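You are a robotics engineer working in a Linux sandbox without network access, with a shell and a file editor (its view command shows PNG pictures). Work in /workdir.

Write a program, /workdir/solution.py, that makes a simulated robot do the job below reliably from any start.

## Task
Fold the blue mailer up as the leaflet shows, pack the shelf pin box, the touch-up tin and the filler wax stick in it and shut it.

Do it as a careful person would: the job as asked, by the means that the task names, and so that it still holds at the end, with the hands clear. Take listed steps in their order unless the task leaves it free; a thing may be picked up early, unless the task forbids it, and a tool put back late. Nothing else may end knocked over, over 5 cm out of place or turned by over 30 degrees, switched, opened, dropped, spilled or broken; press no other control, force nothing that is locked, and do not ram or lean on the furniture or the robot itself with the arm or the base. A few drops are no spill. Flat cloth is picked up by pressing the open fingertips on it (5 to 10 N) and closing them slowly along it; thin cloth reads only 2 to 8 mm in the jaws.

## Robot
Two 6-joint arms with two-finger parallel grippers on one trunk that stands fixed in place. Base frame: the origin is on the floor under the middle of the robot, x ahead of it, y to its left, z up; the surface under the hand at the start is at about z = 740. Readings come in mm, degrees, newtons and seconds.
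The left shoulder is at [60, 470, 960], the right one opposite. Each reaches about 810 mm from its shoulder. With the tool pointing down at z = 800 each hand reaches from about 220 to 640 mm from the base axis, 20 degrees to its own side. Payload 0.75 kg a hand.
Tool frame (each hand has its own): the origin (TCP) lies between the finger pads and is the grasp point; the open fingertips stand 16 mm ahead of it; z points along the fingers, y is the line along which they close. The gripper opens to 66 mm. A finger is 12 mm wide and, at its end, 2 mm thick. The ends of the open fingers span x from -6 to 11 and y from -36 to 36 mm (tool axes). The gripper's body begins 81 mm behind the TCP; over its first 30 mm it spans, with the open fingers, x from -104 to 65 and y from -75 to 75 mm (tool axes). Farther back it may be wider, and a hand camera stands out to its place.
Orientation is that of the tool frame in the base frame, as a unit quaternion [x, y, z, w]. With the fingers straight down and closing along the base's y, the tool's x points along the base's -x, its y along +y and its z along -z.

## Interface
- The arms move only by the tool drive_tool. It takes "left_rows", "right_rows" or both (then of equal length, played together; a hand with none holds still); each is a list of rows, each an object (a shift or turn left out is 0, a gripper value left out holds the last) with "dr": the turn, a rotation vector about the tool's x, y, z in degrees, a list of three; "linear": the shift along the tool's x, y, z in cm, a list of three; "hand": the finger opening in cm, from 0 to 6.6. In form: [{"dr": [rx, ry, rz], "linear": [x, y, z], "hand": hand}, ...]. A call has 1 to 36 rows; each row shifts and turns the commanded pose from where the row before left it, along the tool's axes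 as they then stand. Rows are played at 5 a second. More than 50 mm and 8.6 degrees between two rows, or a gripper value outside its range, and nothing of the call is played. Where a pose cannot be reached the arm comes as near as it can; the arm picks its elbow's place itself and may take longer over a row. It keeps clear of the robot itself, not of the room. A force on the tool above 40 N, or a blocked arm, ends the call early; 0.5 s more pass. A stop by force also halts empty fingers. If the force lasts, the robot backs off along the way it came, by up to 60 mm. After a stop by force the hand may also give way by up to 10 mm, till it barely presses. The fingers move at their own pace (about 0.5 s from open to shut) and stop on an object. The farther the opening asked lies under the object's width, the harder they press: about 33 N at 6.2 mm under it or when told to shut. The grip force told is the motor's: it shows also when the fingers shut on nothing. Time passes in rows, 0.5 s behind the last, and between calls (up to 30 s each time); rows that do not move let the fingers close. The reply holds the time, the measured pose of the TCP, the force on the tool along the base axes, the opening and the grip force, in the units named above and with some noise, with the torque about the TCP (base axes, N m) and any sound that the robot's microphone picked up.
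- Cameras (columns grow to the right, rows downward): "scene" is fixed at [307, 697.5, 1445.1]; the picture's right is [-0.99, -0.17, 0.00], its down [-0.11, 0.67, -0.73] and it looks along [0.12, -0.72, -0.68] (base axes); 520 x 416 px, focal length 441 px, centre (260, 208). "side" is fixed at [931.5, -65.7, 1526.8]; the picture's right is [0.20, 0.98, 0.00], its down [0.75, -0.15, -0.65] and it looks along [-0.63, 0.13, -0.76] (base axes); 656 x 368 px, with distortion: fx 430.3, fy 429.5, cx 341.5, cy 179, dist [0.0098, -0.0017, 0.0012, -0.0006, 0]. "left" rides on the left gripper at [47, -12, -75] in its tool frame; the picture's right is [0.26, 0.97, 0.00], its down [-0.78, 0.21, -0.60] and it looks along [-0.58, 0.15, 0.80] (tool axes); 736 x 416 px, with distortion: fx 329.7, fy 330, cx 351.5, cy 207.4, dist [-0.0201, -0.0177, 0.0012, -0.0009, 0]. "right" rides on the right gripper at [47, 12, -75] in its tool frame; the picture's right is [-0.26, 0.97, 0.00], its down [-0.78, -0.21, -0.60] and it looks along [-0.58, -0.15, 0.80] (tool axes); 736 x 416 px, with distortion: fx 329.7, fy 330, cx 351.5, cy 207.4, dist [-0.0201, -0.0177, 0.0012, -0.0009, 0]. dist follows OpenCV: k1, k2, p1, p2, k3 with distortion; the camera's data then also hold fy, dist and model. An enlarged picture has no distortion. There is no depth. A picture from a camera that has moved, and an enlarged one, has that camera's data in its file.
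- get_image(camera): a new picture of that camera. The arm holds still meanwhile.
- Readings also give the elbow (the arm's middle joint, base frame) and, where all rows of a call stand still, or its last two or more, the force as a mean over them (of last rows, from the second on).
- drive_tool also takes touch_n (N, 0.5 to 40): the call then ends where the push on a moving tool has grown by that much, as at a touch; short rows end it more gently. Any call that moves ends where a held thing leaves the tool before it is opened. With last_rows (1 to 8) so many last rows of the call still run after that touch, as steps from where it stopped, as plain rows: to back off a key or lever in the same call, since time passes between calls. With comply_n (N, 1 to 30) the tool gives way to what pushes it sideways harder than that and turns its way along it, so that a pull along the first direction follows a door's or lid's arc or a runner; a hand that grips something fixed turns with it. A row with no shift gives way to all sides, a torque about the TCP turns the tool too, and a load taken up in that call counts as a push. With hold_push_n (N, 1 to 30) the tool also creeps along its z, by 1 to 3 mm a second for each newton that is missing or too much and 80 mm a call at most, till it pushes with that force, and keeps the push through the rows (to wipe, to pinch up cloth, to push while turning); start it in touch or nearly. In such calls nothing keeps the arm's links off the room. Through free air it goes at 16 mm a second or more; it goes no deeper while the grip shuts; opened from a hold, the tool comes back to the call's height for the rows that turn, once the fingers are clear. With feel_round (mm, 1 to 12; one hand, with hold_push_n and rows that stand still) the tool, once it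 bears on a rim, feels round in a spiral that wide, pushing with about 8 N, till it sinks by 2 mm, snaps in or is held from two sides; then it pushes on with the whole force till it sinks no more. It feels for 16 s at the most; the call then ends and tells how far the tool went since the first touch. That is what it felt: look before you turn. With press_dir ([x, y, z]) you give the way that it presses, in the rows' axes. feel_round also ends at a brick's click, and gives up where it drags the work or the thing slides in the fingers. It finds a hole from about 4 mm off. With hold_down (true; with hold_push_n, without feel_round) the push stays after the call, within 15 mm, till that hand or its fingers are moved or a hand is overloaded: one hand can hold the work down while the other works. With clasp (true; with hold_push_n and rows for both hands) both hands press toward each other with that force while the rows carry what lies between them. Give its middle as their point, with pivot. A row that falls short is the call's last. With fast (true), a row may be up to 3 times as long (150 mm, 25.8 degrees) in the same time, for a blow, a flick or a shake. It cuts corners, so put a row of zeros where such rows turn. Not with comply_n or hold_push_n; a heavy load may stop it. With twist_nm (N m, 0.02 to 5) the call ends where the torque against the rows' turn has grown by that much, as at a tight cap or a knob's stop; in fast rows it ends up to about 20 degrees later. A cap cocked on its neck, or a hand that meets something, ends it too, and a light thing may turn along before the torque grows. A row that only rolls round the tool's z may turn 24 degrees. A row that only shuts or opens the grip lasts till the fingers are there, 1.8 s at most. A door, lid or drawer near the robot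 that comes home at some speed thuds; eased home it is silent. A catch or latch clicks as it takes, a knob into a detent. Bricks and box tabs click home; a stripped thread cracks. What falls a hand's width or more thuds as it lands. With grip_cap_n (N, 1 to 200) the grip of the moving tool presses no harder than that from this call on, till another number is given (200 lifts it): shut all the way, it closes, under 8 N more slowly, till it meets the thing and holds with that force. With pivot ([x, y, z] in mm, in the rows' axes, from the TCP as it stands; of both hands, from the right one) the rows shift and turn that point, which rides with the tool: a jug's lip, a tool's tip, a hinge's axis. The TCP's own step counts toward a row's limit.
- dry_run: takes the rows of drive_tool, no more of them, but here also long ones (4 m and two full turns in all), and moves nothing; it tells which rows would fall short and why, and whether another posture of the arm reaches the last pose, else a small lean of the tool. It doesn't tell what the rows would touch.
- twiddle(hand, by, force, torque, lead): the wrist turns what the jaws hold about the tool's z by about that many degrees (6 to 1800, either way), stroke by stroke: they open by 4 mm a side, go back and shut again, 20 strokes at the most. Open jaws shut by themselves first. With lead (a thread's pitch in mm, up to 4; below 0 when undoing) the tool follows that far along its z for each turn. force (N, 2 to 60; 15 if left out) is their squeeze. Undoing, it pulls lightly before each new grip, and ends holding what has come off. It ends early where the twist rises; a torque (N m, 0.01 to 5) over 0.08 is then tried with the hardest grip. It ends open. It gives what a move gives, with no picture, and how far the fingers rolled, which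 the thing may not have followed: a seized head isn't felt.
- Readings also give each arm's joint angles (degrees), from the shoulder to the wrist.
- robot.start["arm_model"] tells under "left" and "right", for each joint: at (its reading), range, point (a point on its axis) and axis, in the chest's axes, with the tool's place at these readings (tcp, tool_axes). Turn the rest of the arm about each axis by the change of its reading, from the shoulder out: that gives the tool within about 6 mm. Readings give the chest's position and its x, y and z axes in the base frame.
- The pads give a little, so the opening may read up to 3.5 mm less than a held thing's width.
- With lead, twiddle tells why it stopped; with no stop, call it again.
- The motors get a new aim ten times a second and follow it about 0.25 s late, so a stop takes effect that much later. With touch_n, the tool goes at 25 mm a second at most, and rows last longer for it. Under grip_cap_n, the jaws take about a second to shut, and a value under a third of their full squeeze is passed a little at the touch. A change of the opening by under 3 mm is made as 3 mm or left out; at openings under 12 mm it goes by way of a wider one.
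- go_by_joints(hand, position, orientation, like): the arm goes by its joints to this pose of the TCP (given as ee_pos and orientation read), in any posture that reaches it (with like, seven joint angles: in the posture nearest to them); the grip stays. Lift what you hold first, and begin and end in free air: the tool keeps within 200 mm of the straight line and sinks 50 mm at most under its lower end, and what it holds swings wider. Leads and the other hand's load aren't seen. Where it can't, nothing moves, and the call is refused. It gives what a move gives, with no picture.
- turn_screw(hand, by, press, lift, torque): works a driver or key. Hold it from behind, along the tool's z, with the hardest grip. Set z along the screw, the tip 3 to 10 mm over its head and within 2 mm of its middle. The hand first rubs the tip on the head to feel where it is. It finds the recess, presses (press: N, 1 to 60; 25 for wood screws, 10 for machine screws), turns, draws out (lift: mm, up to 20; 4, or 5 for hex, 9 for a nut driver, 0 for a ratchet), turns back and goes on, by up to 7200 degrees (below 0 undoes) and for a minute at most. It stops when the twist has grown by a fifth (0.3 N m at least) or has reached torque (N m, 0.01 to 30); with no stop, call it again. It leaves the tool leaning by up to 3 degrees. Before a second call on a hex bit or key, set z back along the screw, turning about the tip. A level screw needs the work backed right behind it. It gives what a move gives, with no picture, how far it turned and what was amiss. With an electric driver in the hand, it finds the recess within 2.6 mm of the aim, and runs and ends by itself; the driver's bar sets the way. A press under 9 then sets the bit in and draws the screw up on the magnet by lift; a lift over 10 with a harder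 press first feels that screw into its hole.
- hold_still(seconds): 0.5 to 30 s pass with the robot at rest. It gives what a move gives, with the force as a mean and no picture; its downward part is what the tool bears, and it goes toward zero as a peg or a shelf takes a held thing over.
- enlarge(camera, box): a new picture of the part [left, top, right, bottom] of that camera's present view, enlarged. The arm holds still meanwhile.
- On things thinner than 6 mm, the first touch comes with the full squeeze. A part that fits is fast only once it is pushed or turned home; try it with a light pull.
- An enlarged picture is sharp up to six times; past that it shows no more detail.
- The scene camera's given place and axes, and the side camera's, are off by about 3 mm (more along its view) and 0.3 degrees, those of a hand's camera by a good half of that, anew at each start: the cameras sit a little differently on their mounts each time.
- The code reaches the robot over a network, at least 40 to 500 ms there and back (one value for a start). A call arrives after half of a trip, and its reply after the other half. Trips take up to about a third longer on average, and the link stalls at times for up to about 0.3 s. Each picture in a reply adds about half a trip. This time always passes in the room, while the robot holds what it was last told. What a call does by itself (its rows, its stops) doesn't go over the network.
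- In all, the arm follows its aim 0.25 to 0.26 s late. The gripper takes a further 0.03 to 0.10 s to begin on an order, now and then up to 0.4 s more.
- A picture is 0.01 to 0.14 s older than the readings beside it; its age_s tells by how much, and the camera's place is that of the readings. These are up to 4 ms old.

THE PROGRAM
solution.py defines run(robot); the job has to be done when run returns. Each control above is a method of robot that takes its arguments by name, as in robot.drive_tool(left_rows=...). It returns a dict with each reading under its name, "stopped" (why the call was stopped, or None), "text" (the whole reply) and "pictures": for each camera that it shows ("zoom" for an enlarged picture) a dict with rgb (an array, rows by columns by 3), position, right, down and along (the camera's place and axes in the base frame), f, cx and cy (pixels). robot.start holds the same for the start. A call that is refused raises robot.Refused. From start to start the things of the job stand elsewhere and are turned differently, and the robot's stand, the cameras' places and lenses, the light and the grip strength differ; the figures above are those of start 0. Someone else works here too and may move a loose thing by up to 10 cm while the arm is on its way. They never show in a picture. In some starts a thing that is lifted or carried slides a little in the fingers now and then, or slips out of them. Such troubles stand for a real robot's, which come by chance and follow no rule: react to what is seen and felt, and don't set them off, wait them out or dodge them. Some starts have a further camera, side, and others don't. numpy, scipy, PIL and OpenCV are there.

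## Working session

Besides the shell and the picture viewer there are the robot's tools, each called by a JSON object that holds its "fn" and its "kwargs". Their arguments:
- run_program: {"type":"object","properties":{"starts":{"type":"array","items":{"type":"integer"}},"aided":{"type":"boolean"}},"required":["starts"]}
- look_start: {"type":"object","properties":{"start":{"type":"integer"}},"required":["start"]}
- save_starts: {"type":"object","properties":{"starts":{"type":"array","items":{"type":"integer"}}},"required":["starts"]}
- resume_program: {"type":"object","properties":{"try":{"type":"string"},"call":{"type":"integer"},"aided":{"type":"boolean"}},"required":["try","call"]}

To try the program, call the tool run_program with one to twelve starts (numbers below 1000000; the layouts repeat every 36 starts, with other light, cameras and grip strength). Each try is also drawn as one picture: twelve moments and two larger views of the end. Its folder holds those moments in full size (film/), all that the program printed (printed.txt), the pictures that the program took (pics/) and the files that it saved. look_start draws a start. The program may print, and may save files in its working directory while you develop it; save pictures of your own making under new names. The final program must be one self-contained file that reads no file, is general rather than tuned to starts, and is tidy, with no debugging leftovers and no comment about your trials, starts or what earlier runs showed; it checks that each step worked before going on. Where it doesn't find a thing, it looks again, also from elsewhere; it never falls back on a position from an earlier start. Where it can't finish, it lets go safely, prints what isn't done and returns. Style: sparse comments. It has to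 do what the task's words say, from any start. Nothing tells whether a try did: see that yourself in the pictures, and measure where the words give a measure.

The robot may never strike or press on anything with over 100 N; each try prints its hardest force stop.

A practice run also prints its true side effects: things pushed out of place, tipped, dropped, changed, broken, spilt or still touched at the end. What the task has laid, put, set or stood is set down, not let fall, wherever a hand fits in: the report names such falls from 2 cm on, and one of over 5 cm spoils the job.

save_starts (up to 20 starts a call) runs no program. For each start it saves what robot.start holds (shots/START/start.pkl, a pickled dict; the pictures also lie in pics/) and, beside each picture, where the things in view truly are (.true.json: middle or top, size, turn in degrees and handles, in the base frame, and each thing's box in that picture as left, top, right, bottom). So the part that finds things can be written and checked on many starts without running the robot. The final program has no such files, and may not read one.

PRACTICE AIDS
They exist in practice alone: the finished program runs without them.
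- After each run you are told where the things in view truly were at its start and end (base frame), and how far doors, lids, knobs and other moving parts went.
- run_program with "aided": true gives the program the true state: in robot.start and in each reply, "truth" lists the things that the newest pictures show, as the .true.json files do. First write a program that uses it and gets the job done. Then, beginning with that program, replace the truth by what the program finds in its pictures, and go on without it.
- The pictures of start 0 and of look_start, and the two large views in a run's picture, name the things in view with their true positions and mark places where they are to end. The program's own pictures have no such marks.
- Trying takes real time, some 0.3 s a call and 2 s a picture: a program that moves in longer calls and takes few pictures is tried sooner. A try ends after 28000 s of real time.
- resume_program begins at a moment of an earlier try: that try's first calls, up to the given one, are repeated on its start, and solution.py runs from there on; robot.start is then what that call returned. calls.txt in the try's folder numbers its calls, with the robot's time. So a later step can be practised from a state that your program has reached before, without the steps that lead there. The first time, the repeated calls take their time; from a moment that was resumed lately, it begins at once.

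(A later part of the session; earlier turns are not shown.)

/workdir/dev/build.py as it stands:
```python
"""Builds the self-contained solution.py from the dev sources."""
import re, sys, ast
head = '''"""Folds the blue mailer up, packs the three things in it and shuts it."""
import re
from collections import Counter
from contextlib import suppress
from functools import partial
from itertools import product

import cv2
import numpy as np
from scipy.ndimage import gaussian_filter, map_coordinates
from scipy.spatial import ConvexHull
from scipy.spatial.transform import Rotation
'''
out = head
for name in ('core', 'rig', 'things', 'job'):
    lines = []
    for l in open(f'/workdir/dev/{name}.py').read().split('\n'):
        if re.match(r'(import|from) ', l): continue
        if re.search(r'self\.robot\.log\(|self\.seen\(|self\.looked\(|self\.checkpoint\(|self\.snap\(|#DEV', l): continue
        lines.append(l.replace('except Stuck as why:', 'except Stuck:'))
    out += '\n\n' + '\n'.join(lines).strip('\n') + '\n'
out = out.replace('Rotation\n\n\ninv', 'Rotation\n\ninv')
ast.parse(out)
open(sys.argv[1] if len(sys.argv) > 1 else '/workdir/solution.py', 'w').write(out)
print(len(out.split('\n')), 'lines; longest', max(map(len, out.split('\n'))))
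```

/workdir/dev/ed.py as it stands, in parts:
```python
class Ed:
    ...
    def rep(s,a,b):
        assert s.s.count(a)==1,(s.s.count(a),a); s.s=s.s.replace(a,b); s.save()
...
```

```bash
cd /workdir; sed -n 850,1137p dev/job.py
```

```text
                 for hand in self.hands.values()}
        if not all(paths.values()):
            hand = self.left if self.box[1] > 0 else self.right
            paths = {hand: self.fingertip_path(hand, self.slide_path(False), ((45, 0), (45, 60), (100, 60)))}
            if not paths[hand]:
                raise Stuck('the blank is out of reach')
        for hand, poses in paths.items():
            self.swing(hand, raised(poses[0], 60), 4)
            self.move(hand, raised(poses[0], 10))
            self.move(hand, poses[0], poses[0], push=[NONE, -9 * UP], speed=4)
        tracks = {hand: [] for hand in paths}
        for hand, poses in paths.items():
            q = hand.aim
            for k, (A, B) in enumerate(zip(poses, poses[1:])):
                m = max(strides(p[k], p[k + 1], 9, 3) for p in paths.values())
                way = (B - A)[:3, 3] / max(norm((B - A)[:3, 3]), 1)
                for t in np.arange(1, m + 1) / m:
                    q = hand.joints(blend(A, B, t), q)
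                    tracks[hand].append((q, 3.5 * way - 9 * UP, 4))
            tracks[hand].append((q, -9 * UP, 4))
        self.play(tracks)
        self.box = HOME.copy() if len(paths) > 1 else vec(*HOME[:3], self.box[3])
        self.release()

    def carry_tray(self, hand):
        self.swing(hand, self.astride(hand, 110), 30)
        self.move(hand, self.astride(hand, 38), speed=15)
        self.move(hand, *[self.astride(hand, 38)] * 4, grip=0, grip_cap_n=200)
        self.box = HOME.copy()
        self.move(hand, *[self.astride(hand, 38)] * 2, speed=8)
        self.move(hand, *[self.astride(hand, w) for w in (38, 38, 38, 110)], grip=26)

    def release(self):
        """Lifts the hands that press on the box and parks both."""
        for hand in self.hands.values():
            if norm(hand.push):
                self.ease(hand, 110)
        for hand in self.hands.values():
            self.park(hand)

    def centre(self, slack):
        """Brings the box back to where both hands reach all of it; after a failure, less is asked."""
        for _ in range(4):
            x, y, _, yaw = (self.box - HOME) / (slack + 0.4 * min(self.tried['centre'], 2))
            half_rolled = not self.locked and max(self.angle(name + ' outer') for name in HANDS) >= 10
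            if half_rolled or -6 < x < 10 and abs(y) < 9 and abs(yaw) < 3.5:
                return
            self.again('centre')
            self.release()
            if self.locked:
                self.carry_tray(self.hands[self.locked[0]])
            else:
                self.make_room()
                self.slide()
            self.release()
            self.tried['centre'] = 0
            self.look()

    # ------------------------------------------------------------ the steps, each with its check

    def again(self, name):
        """How often this has been tried before."""
        self.tried[name] += 1
        return self.tried[name] - 1

    def bent(self, name, least, slack):
        return self.angle(name) > least - slack * self.tried[name]

    def prepare(self):
        for thing in self.things:
            self.find(thing)
        self.make_room()

    def prepared(self):
        return all(thing.place is not None and not self.in_the_way(thing, thing.place) for thing in self.things)

    def front_wall(self):
        if self.angle('front') < 8:
            self.expect({'front': 15})
            self.crack_front(min(14 + 2 * self.again('crack front'), 19))
        else:
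            self.expect({'front': 92, 'left front ear': -30, 'right front ear': -30})
            self.hold_floor(self.right, 62, -50, lean(90, 35))
            self.push_front(min(156 + 5 * self.again('front'), 163))

    def back_wall(self):
        if self.angle('back') < 20 and self.angle('left wing') < 9:
            self.expect({'left wing': 20, 'back': 0, 'lid': 0})
            return self.crack_wing(min(13 + 1.5 * self.again('crack wing'), 17))
        self.hold_floor(self.right, -22, -10, lean(180, 0))
        if self.angle('back') < 28:
            self.expect({'back': 44, 'lid': 1, 'left wing': 20})
            self.lift_lid()
            self.park(self.left)
            self.look()
        if self.angle('back') > 24:
            self.expect({'back': 88, 'lid': -52, 'left wing': 15, 'left back ear': -30, 'right back ear': -30})
            self.fold_back(min(156 + 5 * self.again('back'), 163))

    def open_ears(self, hand):
        names = {end: '%s %s ear' % (hand.name, wall) for end, wall in WALLS.items()}
        return {end: name for end, name in names.items() if not self.bent(name, 80, 3)}

    def ears_in(self, hand):
        return not self.open_ears(hand)

    def ears(self, hand):
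        ears = self.open_ears(hand)
        self.expect({**{wall: self.angle(wall) - 6 for wall in WALLS.values()}, **dict.fromkeys(ears.values(), 90)})
        self.hold_floor(self.other(hand), -15, -40 * hand.sign, lean(180, 0), grip=36)
        for end, name in ears.items():
            self.fold_ear(hand, end, min(150 + 6 * self.again(name), 162))

    def side(self, hand):
        return vec(*[self.angle(hand.name + part) for part in SIDE])

    def side_locked(self, hand):
        """A side wall is locked when it stands square and its tabs have clicked; it is then taken as fixed."""
        outer, top, inner = self.side(hand)
        looks_so = abs(top - 90) < 10 and abs(inner - 90) < 10 and self.tried[hand.name + ' tabs'] > 2
        if abs(outer - 90) > 9 or not (self.clicks >= 2 or looks_so):
            return False
        self.locked.append(hand.name)
        self.settled += [BLANK.index[hand.name + part] for part in SIDE + (' front ear', ' back ear')]
        self.angles[self.settled], self.clicks = 90, 0
        return True

    def side_wall(self, hand):
        holder, names = self.other(hand), [hand.name + part for part in SIDE]
        self.hold_box(holder)
        if not self.locked and self.angle(names[0]) < 25:
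            leaning = {end: wall for end, wall in WALLS.items() if self.angle(wall) < 85 - 2 * self.tried[end]}
            for end, wall in leaning.items():
                self.again(end)
                self.expect({wall: 86, '%s %s ear' % (hand.name, wall): 90})
                self.right_wall(hand, end)
            if leaning:
                return
        if self.side(hand) @ (2, 1, 1) < 7:
            self.expect(dict(zip(names, (0, 10, 0))))
            self.crack_side(hand, min(10 + 1.5 * self.again(names[1]), 14))
            self.park(hand)
            self.look()
        if self.side(hand) @ (2, 1, 1) < 7:
            return
        self.expect({**dict.fromkeys(names, 90), 'front': 89, 'back': 89})
        if self.side(hand)[0] < 75 or sum(self.side(hand)) < 240:
            self.clicks = 0
            self.roll_side(hand)
        else:
            self.swing(hand, self.astride(hand, 110, 84), 40)
            self.move(hand, self.astride(hand, 12, 84), speed=10)
        self.again(hand.name + ' tabs')
        self.seat_tabs(hand)
        self.ease(holder, 110)
        self.park(holder)
        self.press_rim(hand)

    def tuck(self):
        self.expect({'tuck': 59, 'lid': self.angle('lid')})
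        self.hold_middle(self.left)
        self.bend_tuck(self.right, 108 + 6 * self.again('tuck'))

    def wing(self, hand):
        name = hand.name + ' wing'
        self.hold_middle(self.other(hand))
        if self.angle(name) < 35:
            self.expect({name: 56, 'lid': self.angle('lid')})
            self.bend_wing(hand)
            self.park(hand)
            self.look()
        if self.angle(name) >= 35:
            self.expect({name: 90, 'lid': self.angle('lid')})
            self.squeeze_wing(hand, min(154 + 5 * self.again(name), 165))

    def inside(self, thing):
        if thing.place is None:
            return False
        u, v, _ = apply(inv(self.origin()), thing.place[:3])
        return abs(u) < 50 and abs(v) < 82

    def packed(self, thing):
        if self.inside(thing):
            hand, middle = self.hands[thing.side], vec(*self.at(0, thing.berth[1], 3), self.box[3])
            self.park(self.other(hand))
            thing.place = self.sight(thing, self.peer(hand, middle[:3]), middle, 70, 0.35, boxed=True)
        return self.inside(thing)

    def pack(self, thing):
        hand = self.find(thing)
        if hand.name == thing.side and self.way_in(hand, thing):
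            self.carry(hand, thing, self.way_in)
        else:
            self.move_aside(hand, thing)

    def excess(self, thing):
        """How far a packed thing lies out towards where the tuck and the wings will come down."""
        outline = thing.corners(vec(*thing.place[:3], self.box[3]) if thing.round else None)
        u, v, _ = apply(inv(self.origin()), outline).T
        return vec(min(u.min() + 46, 0), min(v.min() + 76.5, 0) + max(v.max() - 76.5, 0), 0)

    def all_stowed(self):
        stowed = [self.packed(thing) and not self.excess(thing).any() for thing in self.things]
        return all(stowed) or self.tried['stow'] > 2 and all(map(self.inside, self.things))

    def stow(self):
        self.again('stow')
        for thing in self.things:
            self.release()
            if not self.inside(thing):
                self.pack(thing)
            elif self.excess(thing).any():
                shift = self.excess(thing) + 7 * np.sign(self.excess(thing))
                hand = self.left if thing.berth[1] > 0 else self.right
                self.drag(hand, thing, thing.place[:3] - self.origin()[:3, :3] @ shift)

    def shut(self):
        """Shuts the lid; if it has stayed half open, it is first opened again."""
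        self.release()
        self.expect({'lid': 90, 'tuck': 90, 'left wing': 90, 'right wing': 90})
        if self.angle('lid') > 68:
            self.swing(self.left, raised(self.lid_pose(self.left, 180, 76, 0, OPEN)[0], 70), OPEN)
            return self.press_lid(self.left)
        self.hold_rim(self.right)
        if self.angle('lid') > 15:
            self.expect({'lid': -20, 'tuck': self.angle('tuck')})
            self.open_lid(self.left)
        else:
            self.close_lid(self.left)

    def is_shut(self):
        return self.lid_home and self.angle('lid') > 76 and self.angle('tuck') > 70

    def plan(self):
        """The steps in their order: what each is called, its check, and what is done while the check fails."""
        steps = [('finding the mailer', lambda: self.surveyed, self.locate),
                 ('making room', self.prepared, self.prepare),
                 ('folding up the front wall', partial(self.bent, 'front', 88, 4), self.front_wall),
                 ('folding up the back wall', partial(self.bent, 'back', 88, 4), self.back_wall)]
        steps += [('folding in the %s ears' % name, partial(self.ears_in, hand), partial(self.ears, hand))
                  for name, hand in self.hands.items()]
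        steps += [('locking the %s side wall' % name, partial(self.side_locked, hand), partial(self.side_wall, hand))
                  for name, hand in self.hands.items()]
        steps += [('bending the tuck', partial(self.bent, 'tuck', 50, 1), self.tuck)]
        steps += [('bending the %s wing' % name, partial(self.bent, name + ' wing', 86.5, 1), partial(self.wing, hand))
                  for name, hand in reversed(self.hands.items())]
        steps += [('packing the ' + thing.name, partial(self.packed, thing), partial(self.pack, thing))
                  for thing in self.things]
        return steps + [('checking that the things lie clear of the flaps', self.all_stowed, self.stow),
                        ('shutting the lid', self.is_shut, self.shut)]

    def finish(self, check, work):
        """Repeats a step's work, with a look after each try, till its check holds."""
        slack = 1
        for left in range(TRIES, -1, -1):
            self.checkpoint()
            try:
                if check():
                    return True
                if not left:
                    break
                if self.done > 1 and self.angle('lid') < (-35 if self.locked else 20):
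                    self.centre(slack)
                work()
                self.release()
            except Stuck as trouble:
                self.robot.log('STUCK', trouble)
                print('Trouble:', trouble)
                slack = max(0.6 * slack, 0.4) if 'reach' in str(trouble) else 1
                self.let_go()
            if self.surveyed:
                with suppress(Stuck):
                    self.look()
        return False

    def run(self):
        plan = self.plan()
        while self.done < len(plan):
            self.robot.log('==', plan[self.done][0])
            if not self.finish(*plan[self.done][1:]):
                print('Not done:', ', '.join(name for name, *_ in plan[self.done:]))
                break
            self.done += 1
        self.let_go()


def run(robot):
    Job(robot).run()
```

```bash
cd /workdir/dev; python3 - <<'E'
from ed import Ed
e=Ed('job.py')
e.rep("middle, 70, 0.35, boxed=True)","middle, 70, 0.38, boxed=True)")
E
grep -n "boxed=True" job.py; cd ..; cat dev/ed.py; timeout 500 python3 dev/fake.py 2>&1 | tail -8
```

```text
1035:            thing.place = self.sight(thing, self.peer(hand, middle[:3]), middle, 70, 0.38, boxed=True)
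class Ed:
    def __init__(s,p): s.p='/workdir/dev/'+p; s.s=open(s.p).read()
    def rep(s,a,b):
        assert s.s.count(a)==1,(s.s.count(a),a); s.s=s.s.replace(a,b); s.save()
    def between(s,a,b,new):
        assert s.s.count(a)==1,(s.s.count(a),a)
        i=s.s.index(a); k=s.s.index(b,i); s.s=s.s[:i]+new+s.s[k:]; s.save()
    def save(s): open(s.p,'w').write(s.s)
           ~~~~~~~~~~~^^^^^^^^^^^^^^^^^^^^^^
  File "/workdir/dev/job.py", line 1107, in finish
    if check():
       ~~~~~^^
  File "/workdir/dev/job.py", line 1035, in packed
    thing.place = self.sight(thing, self.peer(hand, middle[:3]), middle, 70, 0.38, boxed=True)
                  ~~~~~~~~~~^^^^^^^^^^^^^^^^^^^^^^^^^^^^^^^^^^^^^^^^^^^^^^^^^^^^^^^^^^^^^^^^^^
TypeError: <lambda>() got an unexpected keyword argument 'boxed'
```

```bash
cd /workdir; grep -n "sight" dev/fake.py; sed -i 's/\(\.sight *= *lambda [^:]*\):/\1, boxed=False:/' dev/fake.py; grep -n "sight" dev/fake.py; timeout 550 python3 dev/fake.py 2>&1 | tail -8
```

```text
44:rig.Rig.view=lambda *a:V; Job.look=look; Job.sight=lambda j,t,v,p,*a:p; Job.holds=lambda *a:True
44:rig.Rig.view=lambda *a:V; Job.look=look; Job.sight=lambda j,t,v,p,*a, boxed=False:p; Job.holds=lambda *a:True
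CLOSE back_wall:947 fold_back:279 (6, 'left', 'rail/table')
CLOSE back_wall:947 fold_back:282 (9, 'left', 'rail/table')
CLOSE release:888 park:564 (10, 'left', 'f+/card')
CLOSE roll_side:384 follow:358 (6, 'right', 'rail/cam')
CLOSE side_wall:1003 seat_tabs:394 (6, 'right', 'rail/cam')
CLOSE side_wall:1003 seat_tabs:403 (10, 'right', 'rail/cam')
CLOSE side_wall:1003 seat_tabs:414 (10, 'left', 'rail/cam')
CLOSE side_wall:1004 ease:122 (10, 'left', 'cam/rail')
```

```bash
cd /workdir; time (timeout 550 python3 dev/fake.py > /tmp/fake.out 2>&1; echo rc $?); grep -v CLOSE /tmp/fake.out | tail -12; cat dev/res.sh; ls runs | tail -8; ls runs/085_start63 | head -30
```

```text
rc 0
NoneType: None
left [  -4.  -18.   37.  -46.   12. -156.] [ 63.  64. 149. 133. 111. 140.] step 13.9
right [   7.   -9.   54.  -19.   19. -155.] [ 61.  60. 141. 132. 109. 140.] step 11.3
#!/bin/bash
# dev/res.sh runs/xxx/sNNN.st [python lines before run]
cat > /workdir/solution.py <<F
import sys; sys.path.insert(0,'/workdir/dev')
from dv import *
from job import *
def run(robot):
    spy=Spy(robot); j=spy.load('$(ls /workdir/runs/$1*/s$2.st)',Job)
    $3
    j.run()
F
086_start70
086_start71
087_start104
087_start110
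087_start72
087_start73
087_start75
087_start99
calls.txt
film.png
i020.pkl
i021.pkl
i022.pkl
i024.pkl
i025.pkl
i026.pkl
i027.pkl
i029.pkl
i030.pkl
i031.pkl
i032.pkl
i034.pkl
i035.pkl
i036.pkl
i037.pkl
i039.pkl
i040.pkl
i041.pkl
log.txt
printed.txt
s181.st
s219.st
s239.st
s274.st
s294.st
s324.st
s346.st
s395.st
real	0m15.453s
user	0m15.532s
sys	0m0.078s
```

```bash
cd /workdir; ls runs/085_start63/*.st; grep -n "==" runs/085_start63/log.txt | head -30; cat dev/b.sh; sed -n 1,80p dev/dv.py
```

```text
runs/085_start63/s181.st
runs/085_start63/s219.st
runs/085_start63/s239.st
runs/085_start63/s274.st
runs/085_start63/s294.st
runs/085_start63/s324.st
runs/085_start63/s346.st
runs/085_start63/s395.st
runs/085_start63/s444.st
runs/085_start63/s472.st
runs/085_start63/s498.st
runs/085_start63/s524.st
runs/085_start63/s543.st
runs/085_start63/s545.st
runs/085_start63/s564.st
runs/085_start63/s566.st
runs/085_start63/s586.st
runs/085_start63/s588.st
runs/085_start63/s606.st
runs/085_start63/s613.st
runs/085_start63/s639.st
1:181 == folding up the back wall
14:219 == folding in the left ears
26:274 == folding in the right ears
36:324 == locking the left side wall
65:395 == locking the right side wall
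89:444 == bending the tuck
94:472 == bending the right wing
101:498 == bending the left wing
108:524 == packing the shelf pin box
118:545 == packing the touch-up tin
128:566 == packing the filler wax stick
138:588 == checking that the things lie clear of the flaps
147:613 == shutting the lid
#!/bin/bash
# brief log
for d in /workdir/runs/$1*; do echo "#### $(basename $d)"; grep -E "==|LOOK|STUCK|NOTE|OFF|REFUSED|shut" $d/log.txt | sed -E 's/ (lfe|lbe|rfe|rbe|lo|lt|li|ro|rt|ri|front|back)=(88|89|90|91)\??//g; s/ tilt0//; s/\.0([],])/\1/g; s/err \[[^]]*\]//; s/ +/ /g; s/NOTE drive_tool//' | grep -v "None {.heard.: .click" | grep -v "stops so far" | cut -c1-${2:-130} | tr '\n' '|' | sed 's/|\([0-9]* ==\)/\n\1/g'; echo; tail -3 $d/printed.txt | cut -c1-200; done
import pickle, os, time
from PIL import Image
from rig import *
import fitcam
np.set_printoptions(precision=1,suppress=True,linewidth=200)
KEY=lambda n:{'front wall':'front','back wall':'back','tuck flap':'tuck'}.get(n,n.replace(' wall top',' top').replace(' wall','').replace('lid wing','wing'))
SH=[''.join(w[0] for w in n.split()) if ' ' in n else n for n in BLANK.names]
class Spy:
    def __init__(s,robot):
        s.r=robot; s.start=robot.start; s.Refused=robot.Refused; s.n=0; s.truth={}; s.fresh=set(); s.k=0; s.out=open('log.txt','a'); s.note(robot.start); s.t=0
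    def note(s,r):
        if r.get('truth'):
            s.fresh=set()
            for t in r['truth']: k=KEY(t['name'].replace('blue mailer ','')); s.truth[k]=t; s.fresh.add(k)
    def log(s,*a): print(s.n,*a,file=s.out,flush=True)
    def __getattr__(s,f):
        def call(**kw):
            s.n+=1
            try: r=getattr(s.r,f)(**kw)
            except Exception as e: s.log('REFUSED',f,str(e)[:300]); raise
            s.note(r); s.t=r.get('t',s.t)
            ex={k:v for k,v in r.items() if not any(x in k for x in ('ee_pos','orientation','force','torque','finger_gap','joint','elbow','chest','pictures','truth','text','stopped','taken','times;','stops so far')) and k!='t'}
            if ex or r['stopped']: s.log('NOTE',f,r['stopped'],ex)
            return r
        return call
    def state(s):
        m=s.truth.get('blue mailer')
        if not m: return ''
        return f"T {m['centre'][0]:.0f},{m['centre'][1]:.0f},{m['yaw']+90:.0f} "+(f"tilt{m['tilt']} " if m['tilt'] else '')+' '.join(f"{h}={s.truth[n]['now']:.0f}{'' if n in s.fresh else '?'}" for h,n in zip(SH,BLANK.names) if n in s.fresh and abs(s.truth[n]['now'])>2 and abs(s.truth[n]['now']-90)>2)
    def save(s,name,obj):
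        r=obj.robot; obj.robot=None
        if obj.done:
            for v in obj.cameras.values(): v.rgb=v.blue=v.hue=v.slope=v.hidden=None
        pickle.dump((obj.__dict__,s.n,s.truth),open(name+'.st','wb')); obj.robot=r
    def load(s,path,cls):
        d,s.n,s.truth=pickle.load(open(path,'rb')); o=cls.__new__(cls); o.__dict__.update(dict(clicks=0,locked=[],settled=[],surveyed=True,lid_home=False)); o.__dict__.update(d); o.robot=s; [t.__dict__.setdefault('missed',np.inf) for t in o.things]; return o
    def img(s,rgb,name):
        s.k+=1; Image.fromarray(np.asarray(rgb).astype(np.uint8)).save(f'p{s.k:03d}_{s.n}_{name}.png')
def angs(a): return ' '.join(f'{h}={x:.0f}' for h,x in zip(SH,a) if abs(x)>0.7)
def true_box(j):
    m=j.robot.truth['blue mailer']; return vec(m['centre'][0],m['centre'][1],740,m['yaw']+90)
def snap(j,name='z',cams=None,r=130,c=(30,0,50)):
    for cam in cams or j.fixed:
        v=j.view(cam,j.at(*c)+cuboid(-r,r,-r,r,-r/2,r/2))
        if v: j.robot.img(v.rgb,name+'_'+cam)
def where(j,h,tip):
    return apply(inv(j.origin()),apply(h.pose(),tip))
FAKE=[]
def true_angles(j):
    return np.array([j.robot.truth[n]['now'] if n in j.robot.truth else 0. for n in BLANK.names])
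import job
job.Job.snap=lambda j,*a,**k: None if FAKE else snap(j,*a,**k)
job.TRIES=5
def _checkpoint(j):
    if not FAKE and getattr(j.robot,'last',None)!=j.robot.n: j.robot.last=j.robot.n; j.robot.save(f's{j.robot.n}',j)
job.Job.checkpoint=_checkpoint
def _looked(j,views,fit,expected):
    s=j.robot; s.k+=1; txt=''
    if 'blue mailer' in s.truth:
        tb=true_box(j); ta=true_angles(j); e=j.box-tb
        txt=f'err {e[[0,1,3]]} '+' '.join(f"!{h}:{t:.0f}" for h,n,a,t in zip(SH,BLANK.names,j.angles,ta) if n in s.fresh and abs(a-t)>3.5)
    s.log('LOOK',f'v{s.k}',j.box[[0,1,3]],f'{fit.share:.2f}',' '.join(f'{SH[i]}={j.angles[i]:.0f}' for i in sorted(expected)),txt)
    pickle.dump(dict(box=j.box,angles=j.angles,expected=expected,truth=dict(s.truth),fresh=set(s.fresh),views=[pack_view(v) for v in views]),open(f'v{s.k:03d}.pkl','wb'))
job.Job.looked=_looked
def _seen(j,view,thing,score,place):
    if view is None or FAKE: return
    t=j.robot.truth.get(thing.name); s=j.robot; e=''
    if t and place is not None: e=f"err {place[:2]-t['centre'][:2]} {(place[3]-t['yaw']+90)%180-90 if thing.length!=thing.width else 0:.0f}"+('' if thing.name in s.fresh else '?')
    s.k+=1; s.log('see',f'i{s.k}',thing.name[:5],view.name,round(float(score),2),place if place is None else place[[0,1,3]].round(),e)
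    pickle.dump(dict(thing=thing.name,truth=t,place=place,views=[pack_view(view)]),open(f'i{s.k:03d}.pkl','wb'))
job.Job.seen=_seen
def pack_view(v): return dict(name=v.name,pose=v.pose,f=v.f,centre=v.centre,dist=v.dist,rgb=np.clip(v.rgb,0,255).astype(np.uint8),hidden=v.hidden)
def unpack_view(d):
    v=View(dict(right=[1,0,0],down=[0,1,0],along=[0,0,1],position=[0,0,0],f=1,cx=0,cy=0,rgb=d['rgb'][:8,:8]))
    v.__dict__.update(d); v.rgb=d['rgb'].astype(np.float32); v.size=vec(*v.rgb.shape[1::-1])
    red,green,blue=np.moveaxis(v.rgb,2,0); v.blue=blue-red; v.hue=v.blue/(red+green+blue+30); v.slope=np.gradient(v.blue)[::-1]
    return v
```

```bash
cd /workdir
bash dev/res.sh 085 588 "import job; H=job.HOME.copy(); job.HOME[:]=vec(374,5,TABLE,-7); j.release(); j.carry_tray(j.left); j.release(); job.HOME[:]=H; j.box=vec(374,5,TABLE,-7); j.look(); j.robot.log('skewed', j.box, j.robot.state()); [j.packed(t) for t in j.things]; j.centre(1); j.robot.log('centred', j.box, j.robot.state())"; cat solution.py
```

```text
import sys; sys.path.insert(0,'/workdir/dev')
from dv import *
from job import *
def run(robot):
    spy=Spy(robot); j=spy.load('/workdir/runs/085_start63/s588.st',Job)
    import job; H=job.HOME.copy(); job.HOME[:]=vec(374,5,TABLE,-7); j.release(); j.carry_tray(j.left); j.release(); job.HOME[:]=H; j.box=vec(374,5,TABLE,-7); j.look(); j.robot.log('skewed', j.box, j.robot.state()); [j.packed(t) for t in j.things]; j.centre(1); j.robot.log('centred', j.box, j.robot.state())
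    j.run()
```

{"fn": "resume_program", "kwargs": {"try": "085_start63", "call": 588, "aided": true}}

```text
start 63: the program ran to its end; ended at 1849 s after 62 calls; force stops 0; side effects: none; picture: runs/088_start63/film.png
truly, at the start (base frame, mm): blue mailer middle [349.0, 5.0, 741.0], turned -118.0 degrees; shelf pin box middle [424.0, 415.0, 749.0], turned -81.0 degrees; blue mailer inside top [352.0, 3.0, 743.0], turned -118.0 degrees; touch-up tin middle [512.0, 282.0, 749.0], turned -80.0 degrees; filler wax stick middle [486.0, -232.0, 748.0], turned -9.0 degrees; blue mailer back wall middle [423.0, -35.0, 741.0], turned to -0.0 degrees (shut 90.0, open 0.0); blue mailer right outer wall middle [290.0, -104.0, 741.0], turned to -0.0 degrees (shut 90.0, open 0.0); blue mailer right back ear middle [368.0, -134.0, 741.0], turned to 0.0 degrees (shut 90.0, open 0.0); blue mailer right wall top middle [274.0, -134.0, 741.0], turned to 0.0 degrees (shut 90.0, open 0.0); blue mailer front wall middle [274.0, 45.0, 741.0], turned to 0.0 degrees (shut 90.0, open 0.0); blue mailer right front ear middle [222.0, -56.0, 741.0], turned to -0.0 degrees (shut 90.0, open 0.0); blue mailer left inner wall middle [439.0, 173.0, 741.0], turned to 0.0 degrees (shut 90.0, open 0.0); blue mailer lid middle [496.0, -74.0, 741.0], turned to -0.0 degrees (shut 90.0, open 0.0); blue mailer right inner wall middle [258.0, -163.0, 741.0], turned to 0.0 degrees (shut 90.0, open 0.0); blue mailer right lid wing middle [447.0, -166.0, 741.0], turned to 0.0 degrees (shut 90.0, open 0.0); blue mailer left front ear middle [329.0, 145.0, 741.0], turned to -0.0 degrees (shut 90.0, open 0.0)
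truly, at the end (base frame, mm): blue mailer middle [360.0, 4.0, 741.0], turned -90.0 degrees; shelf pin box middle [359.0, 40.0, 752.0], turned -179.0 degrees; blue mailer inside top [364.0, 4.0, 743.0], turned -90.0 degrees; touch-up tin middle [360.0, -45.0, 752.0], turned -174.0 degrees; filler wax stick middle [367.0, -1.0, 751.0], turned 0.0 degrees; blue mailer left wall top middle [360.0, 94.0, 802.0], turned to 90.6 degrees (shut 90.0, open 0.0); blue mailer right wall top middle [361.0, -86.0, 802.0], turned to 91.5 degrees (shut 90.0, open 0.0); blue mailer left front ear middle [330.0, 94.0, 771.0], turned to 89.5 degrees (shut 90.0, open 0.0); blue mailer left outer wall middle [360.0, 98.0, 772.0], turned to 89.5 degrees (shut 90.0, open 0.0); blue mailer left lid wing middle [361.0, 85.0, 778.0], turned to 92.3 degrees (shut 90.0, open 0.0); blue mailer right front ear middle [330.0, -86.0, 771.0], turned to 89.9 degrees (shut 90.0, open 0.0); blue mailer left inner wall middle [360.0, 91.0, 772.0], turned to 88.7 degrees (shut 90.0, open 0.0); blue mailer right outer wall middle [361.0, -89.0, 772.0], turned to 89.6 degrees (shut 90.0, open 0.0); blue mailer right lid wing middle [362.0, -77.0, 778.0], turned to 92.0 degrees (shut 90.0, open 0.0); blue mailer right inner wall middle [361.0, -82.0, 772.0], turned to 87.9 degrees (shut 90.0, open 0.0); blue mailer left back ear middle [390.0, 94.0, 770.0], turned to 89.5 degrees (shut 90.0, open 0.0)
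truly, parts that move: blue mailer back wall turns from 90 (shut) to 0 (open) degrees: -0 at the start, -0.3 to 161.3 on the way, 91.1 at the end; blue mailer right outer wall turns from 90 (shut) to 0 (open) degrees: -0 at the start, -0 to 90.7 on the way, 89.6 at the end; blue mailer right back ear turns from 90 (shut) to 0 (open) degrees: 0 at the start, -59.7 to 157.7 on the way, 89.9 at the end; blue mailer right wall top turns from 90 (shut) to 0 (open) degrees: 0 at the start, 0 to 98.8 on the way, 91.5 at the end; blue mailer front wall turns from 90 (shut) to 0 (open) degrees: 0 at the start, 0 to 156.2 on the way, 89.3 at the end; blue mailer right front ear turns from 90 (shut) to 0 (open) degrees: -0 at the start, -62.8 to 168.6 on the way, 89.9 at the end; blue mailer left inner wall turns from 90 (shut) to 0 (open) degrees: 0 at the start, -0.2 to 108.8 on the way, 88.7 at the end; blue mailer lid turns from 90 (shut) to 0 (open) degrees: -0 at the start, -99.4 to 91.4 on the way, 91.4 at the end
```

```bash
cd /workdir; cut -c1-190 runs/088_start63/log.txt | head -60; cat runs/088_start63/printed.txt | tail -5; python3 dev/build.py; python3 dev/unused.py; cp solution.py dev/built_089.py; wc -l solution.py
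```

```text
599 LOOK v1 [375.1   4.5  -7.2] 0.76  err [-2.9 -0.5 -0.2] 
599 skewed [375.1   4.5 740.   -7.2] T 378,5,-7 lw=92 li=88
601 see i2 shelf left 0.55 [378.  42. 174.] err [-2.3  1.2] 1
603 see i3 touch left 0.9 [369. -44.   0.] err [-2.5 -0.2] 0
606 see i4 fille right 0.78 [383.   0. 174.] err [-0.2  1.5] 1
617 LOOK v5 [360.    1.7  -0.1] 0.74  err [-2.  -0.3 -0.1] 
617 centred [360.    1.7 740.   -0.1] T 362,2,0 lw=92
617 == checking that the things lie clear of the flaps
619 see i6 shelf left 0.52 [358.  40.   0.] err [-2.9  1.7] 0
621 see i7 touch left 0.9 [359. -47.   0.] err [-3.  -0.3] 0
624 see i8 fille right 0.76 [368.  -1.   0.] err [-1.   1.7] 0
624 == shutting the lid
631 lid 100.0 0 66.1 [ 7.5 -3.7  3.8] [-22.3  19.4 164.8] T 362,2,0 lid=4 tuck=58 lw=92
632 lid 136 0 66.1 [ 2.5 -1.2  3.9] [-76.7  20.5 141.3] T 362,2,0 lid=43 tuck=58 lw=92 rt=92 ri=88
633 lid 137 0 44.5 [ 7.5 -6.2 -1. ] [-52.7  19.7 133.9] T 362,2,0 lid=42 tuck=58 lw=92 rt=92 ri=88
634 lid 143 0 43.6 [-1.5  0.5  5. ] [-37.1  16.9  91.3] T 363,2,0 lid=54 tuck=116 lw=92 rt=92 ri=88
635 lid 148 1.0 56.0 [-1.6  0.   2.9] [-44.7  17.5  78.5] T 363,2,0 lid=58 tuck=110 lw=92 rt=92 ri=88
636 lid 153 0.0 49.9 [-1.8  2.3  7.7] [-40.3  17.9  78.1] T 363,2,0 lid=58 tuck=118 lw=92 rt=92 ri=88
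637 lid 158 2.7 53.6 [-7.5  6.4  6.8] [-42.9  17.2  76.1] T 363,2,0 lid=61 tuck=114 lw=92 rt=92 ri=88
638 lid 163 6.5 53.8 [-6.6  7.   7. ] [-45.4  16.7  72.6] T 363,2,0 lid=68 tuck=111 lw=92 rt=92 ri=88
639 lid 166 4.5 65.9 [ 5.1 -5.8 -2.3] [-81.9  19.4  77.8] T 362,2,0 lid=73 tuck=102 lw=92 rt=93 ri=88
641 lid 173 2.6 65.5 [-5.8  6.5  4.2] [-86.   17.5  74.2] T 362,2,0 lid=80 tuck=98 lw=92
643 shut [-21.7  21.3  59.7] [ 3.1 -1.6 12.7] T 361,4,0 lw=92
650 LOOK v9 [358.    4.3   0.1] 0.68 lid=83 tuck=90 lw=90 rw=90 err [-2.   0.3  0.1] 
1933 lines; longest 120
undefined set()
undefined self attrs set()
1932 solution.py
```

```bash
cd /workdir; cmp solution.py dev/built_089.py && echo same
```

```text
same
```

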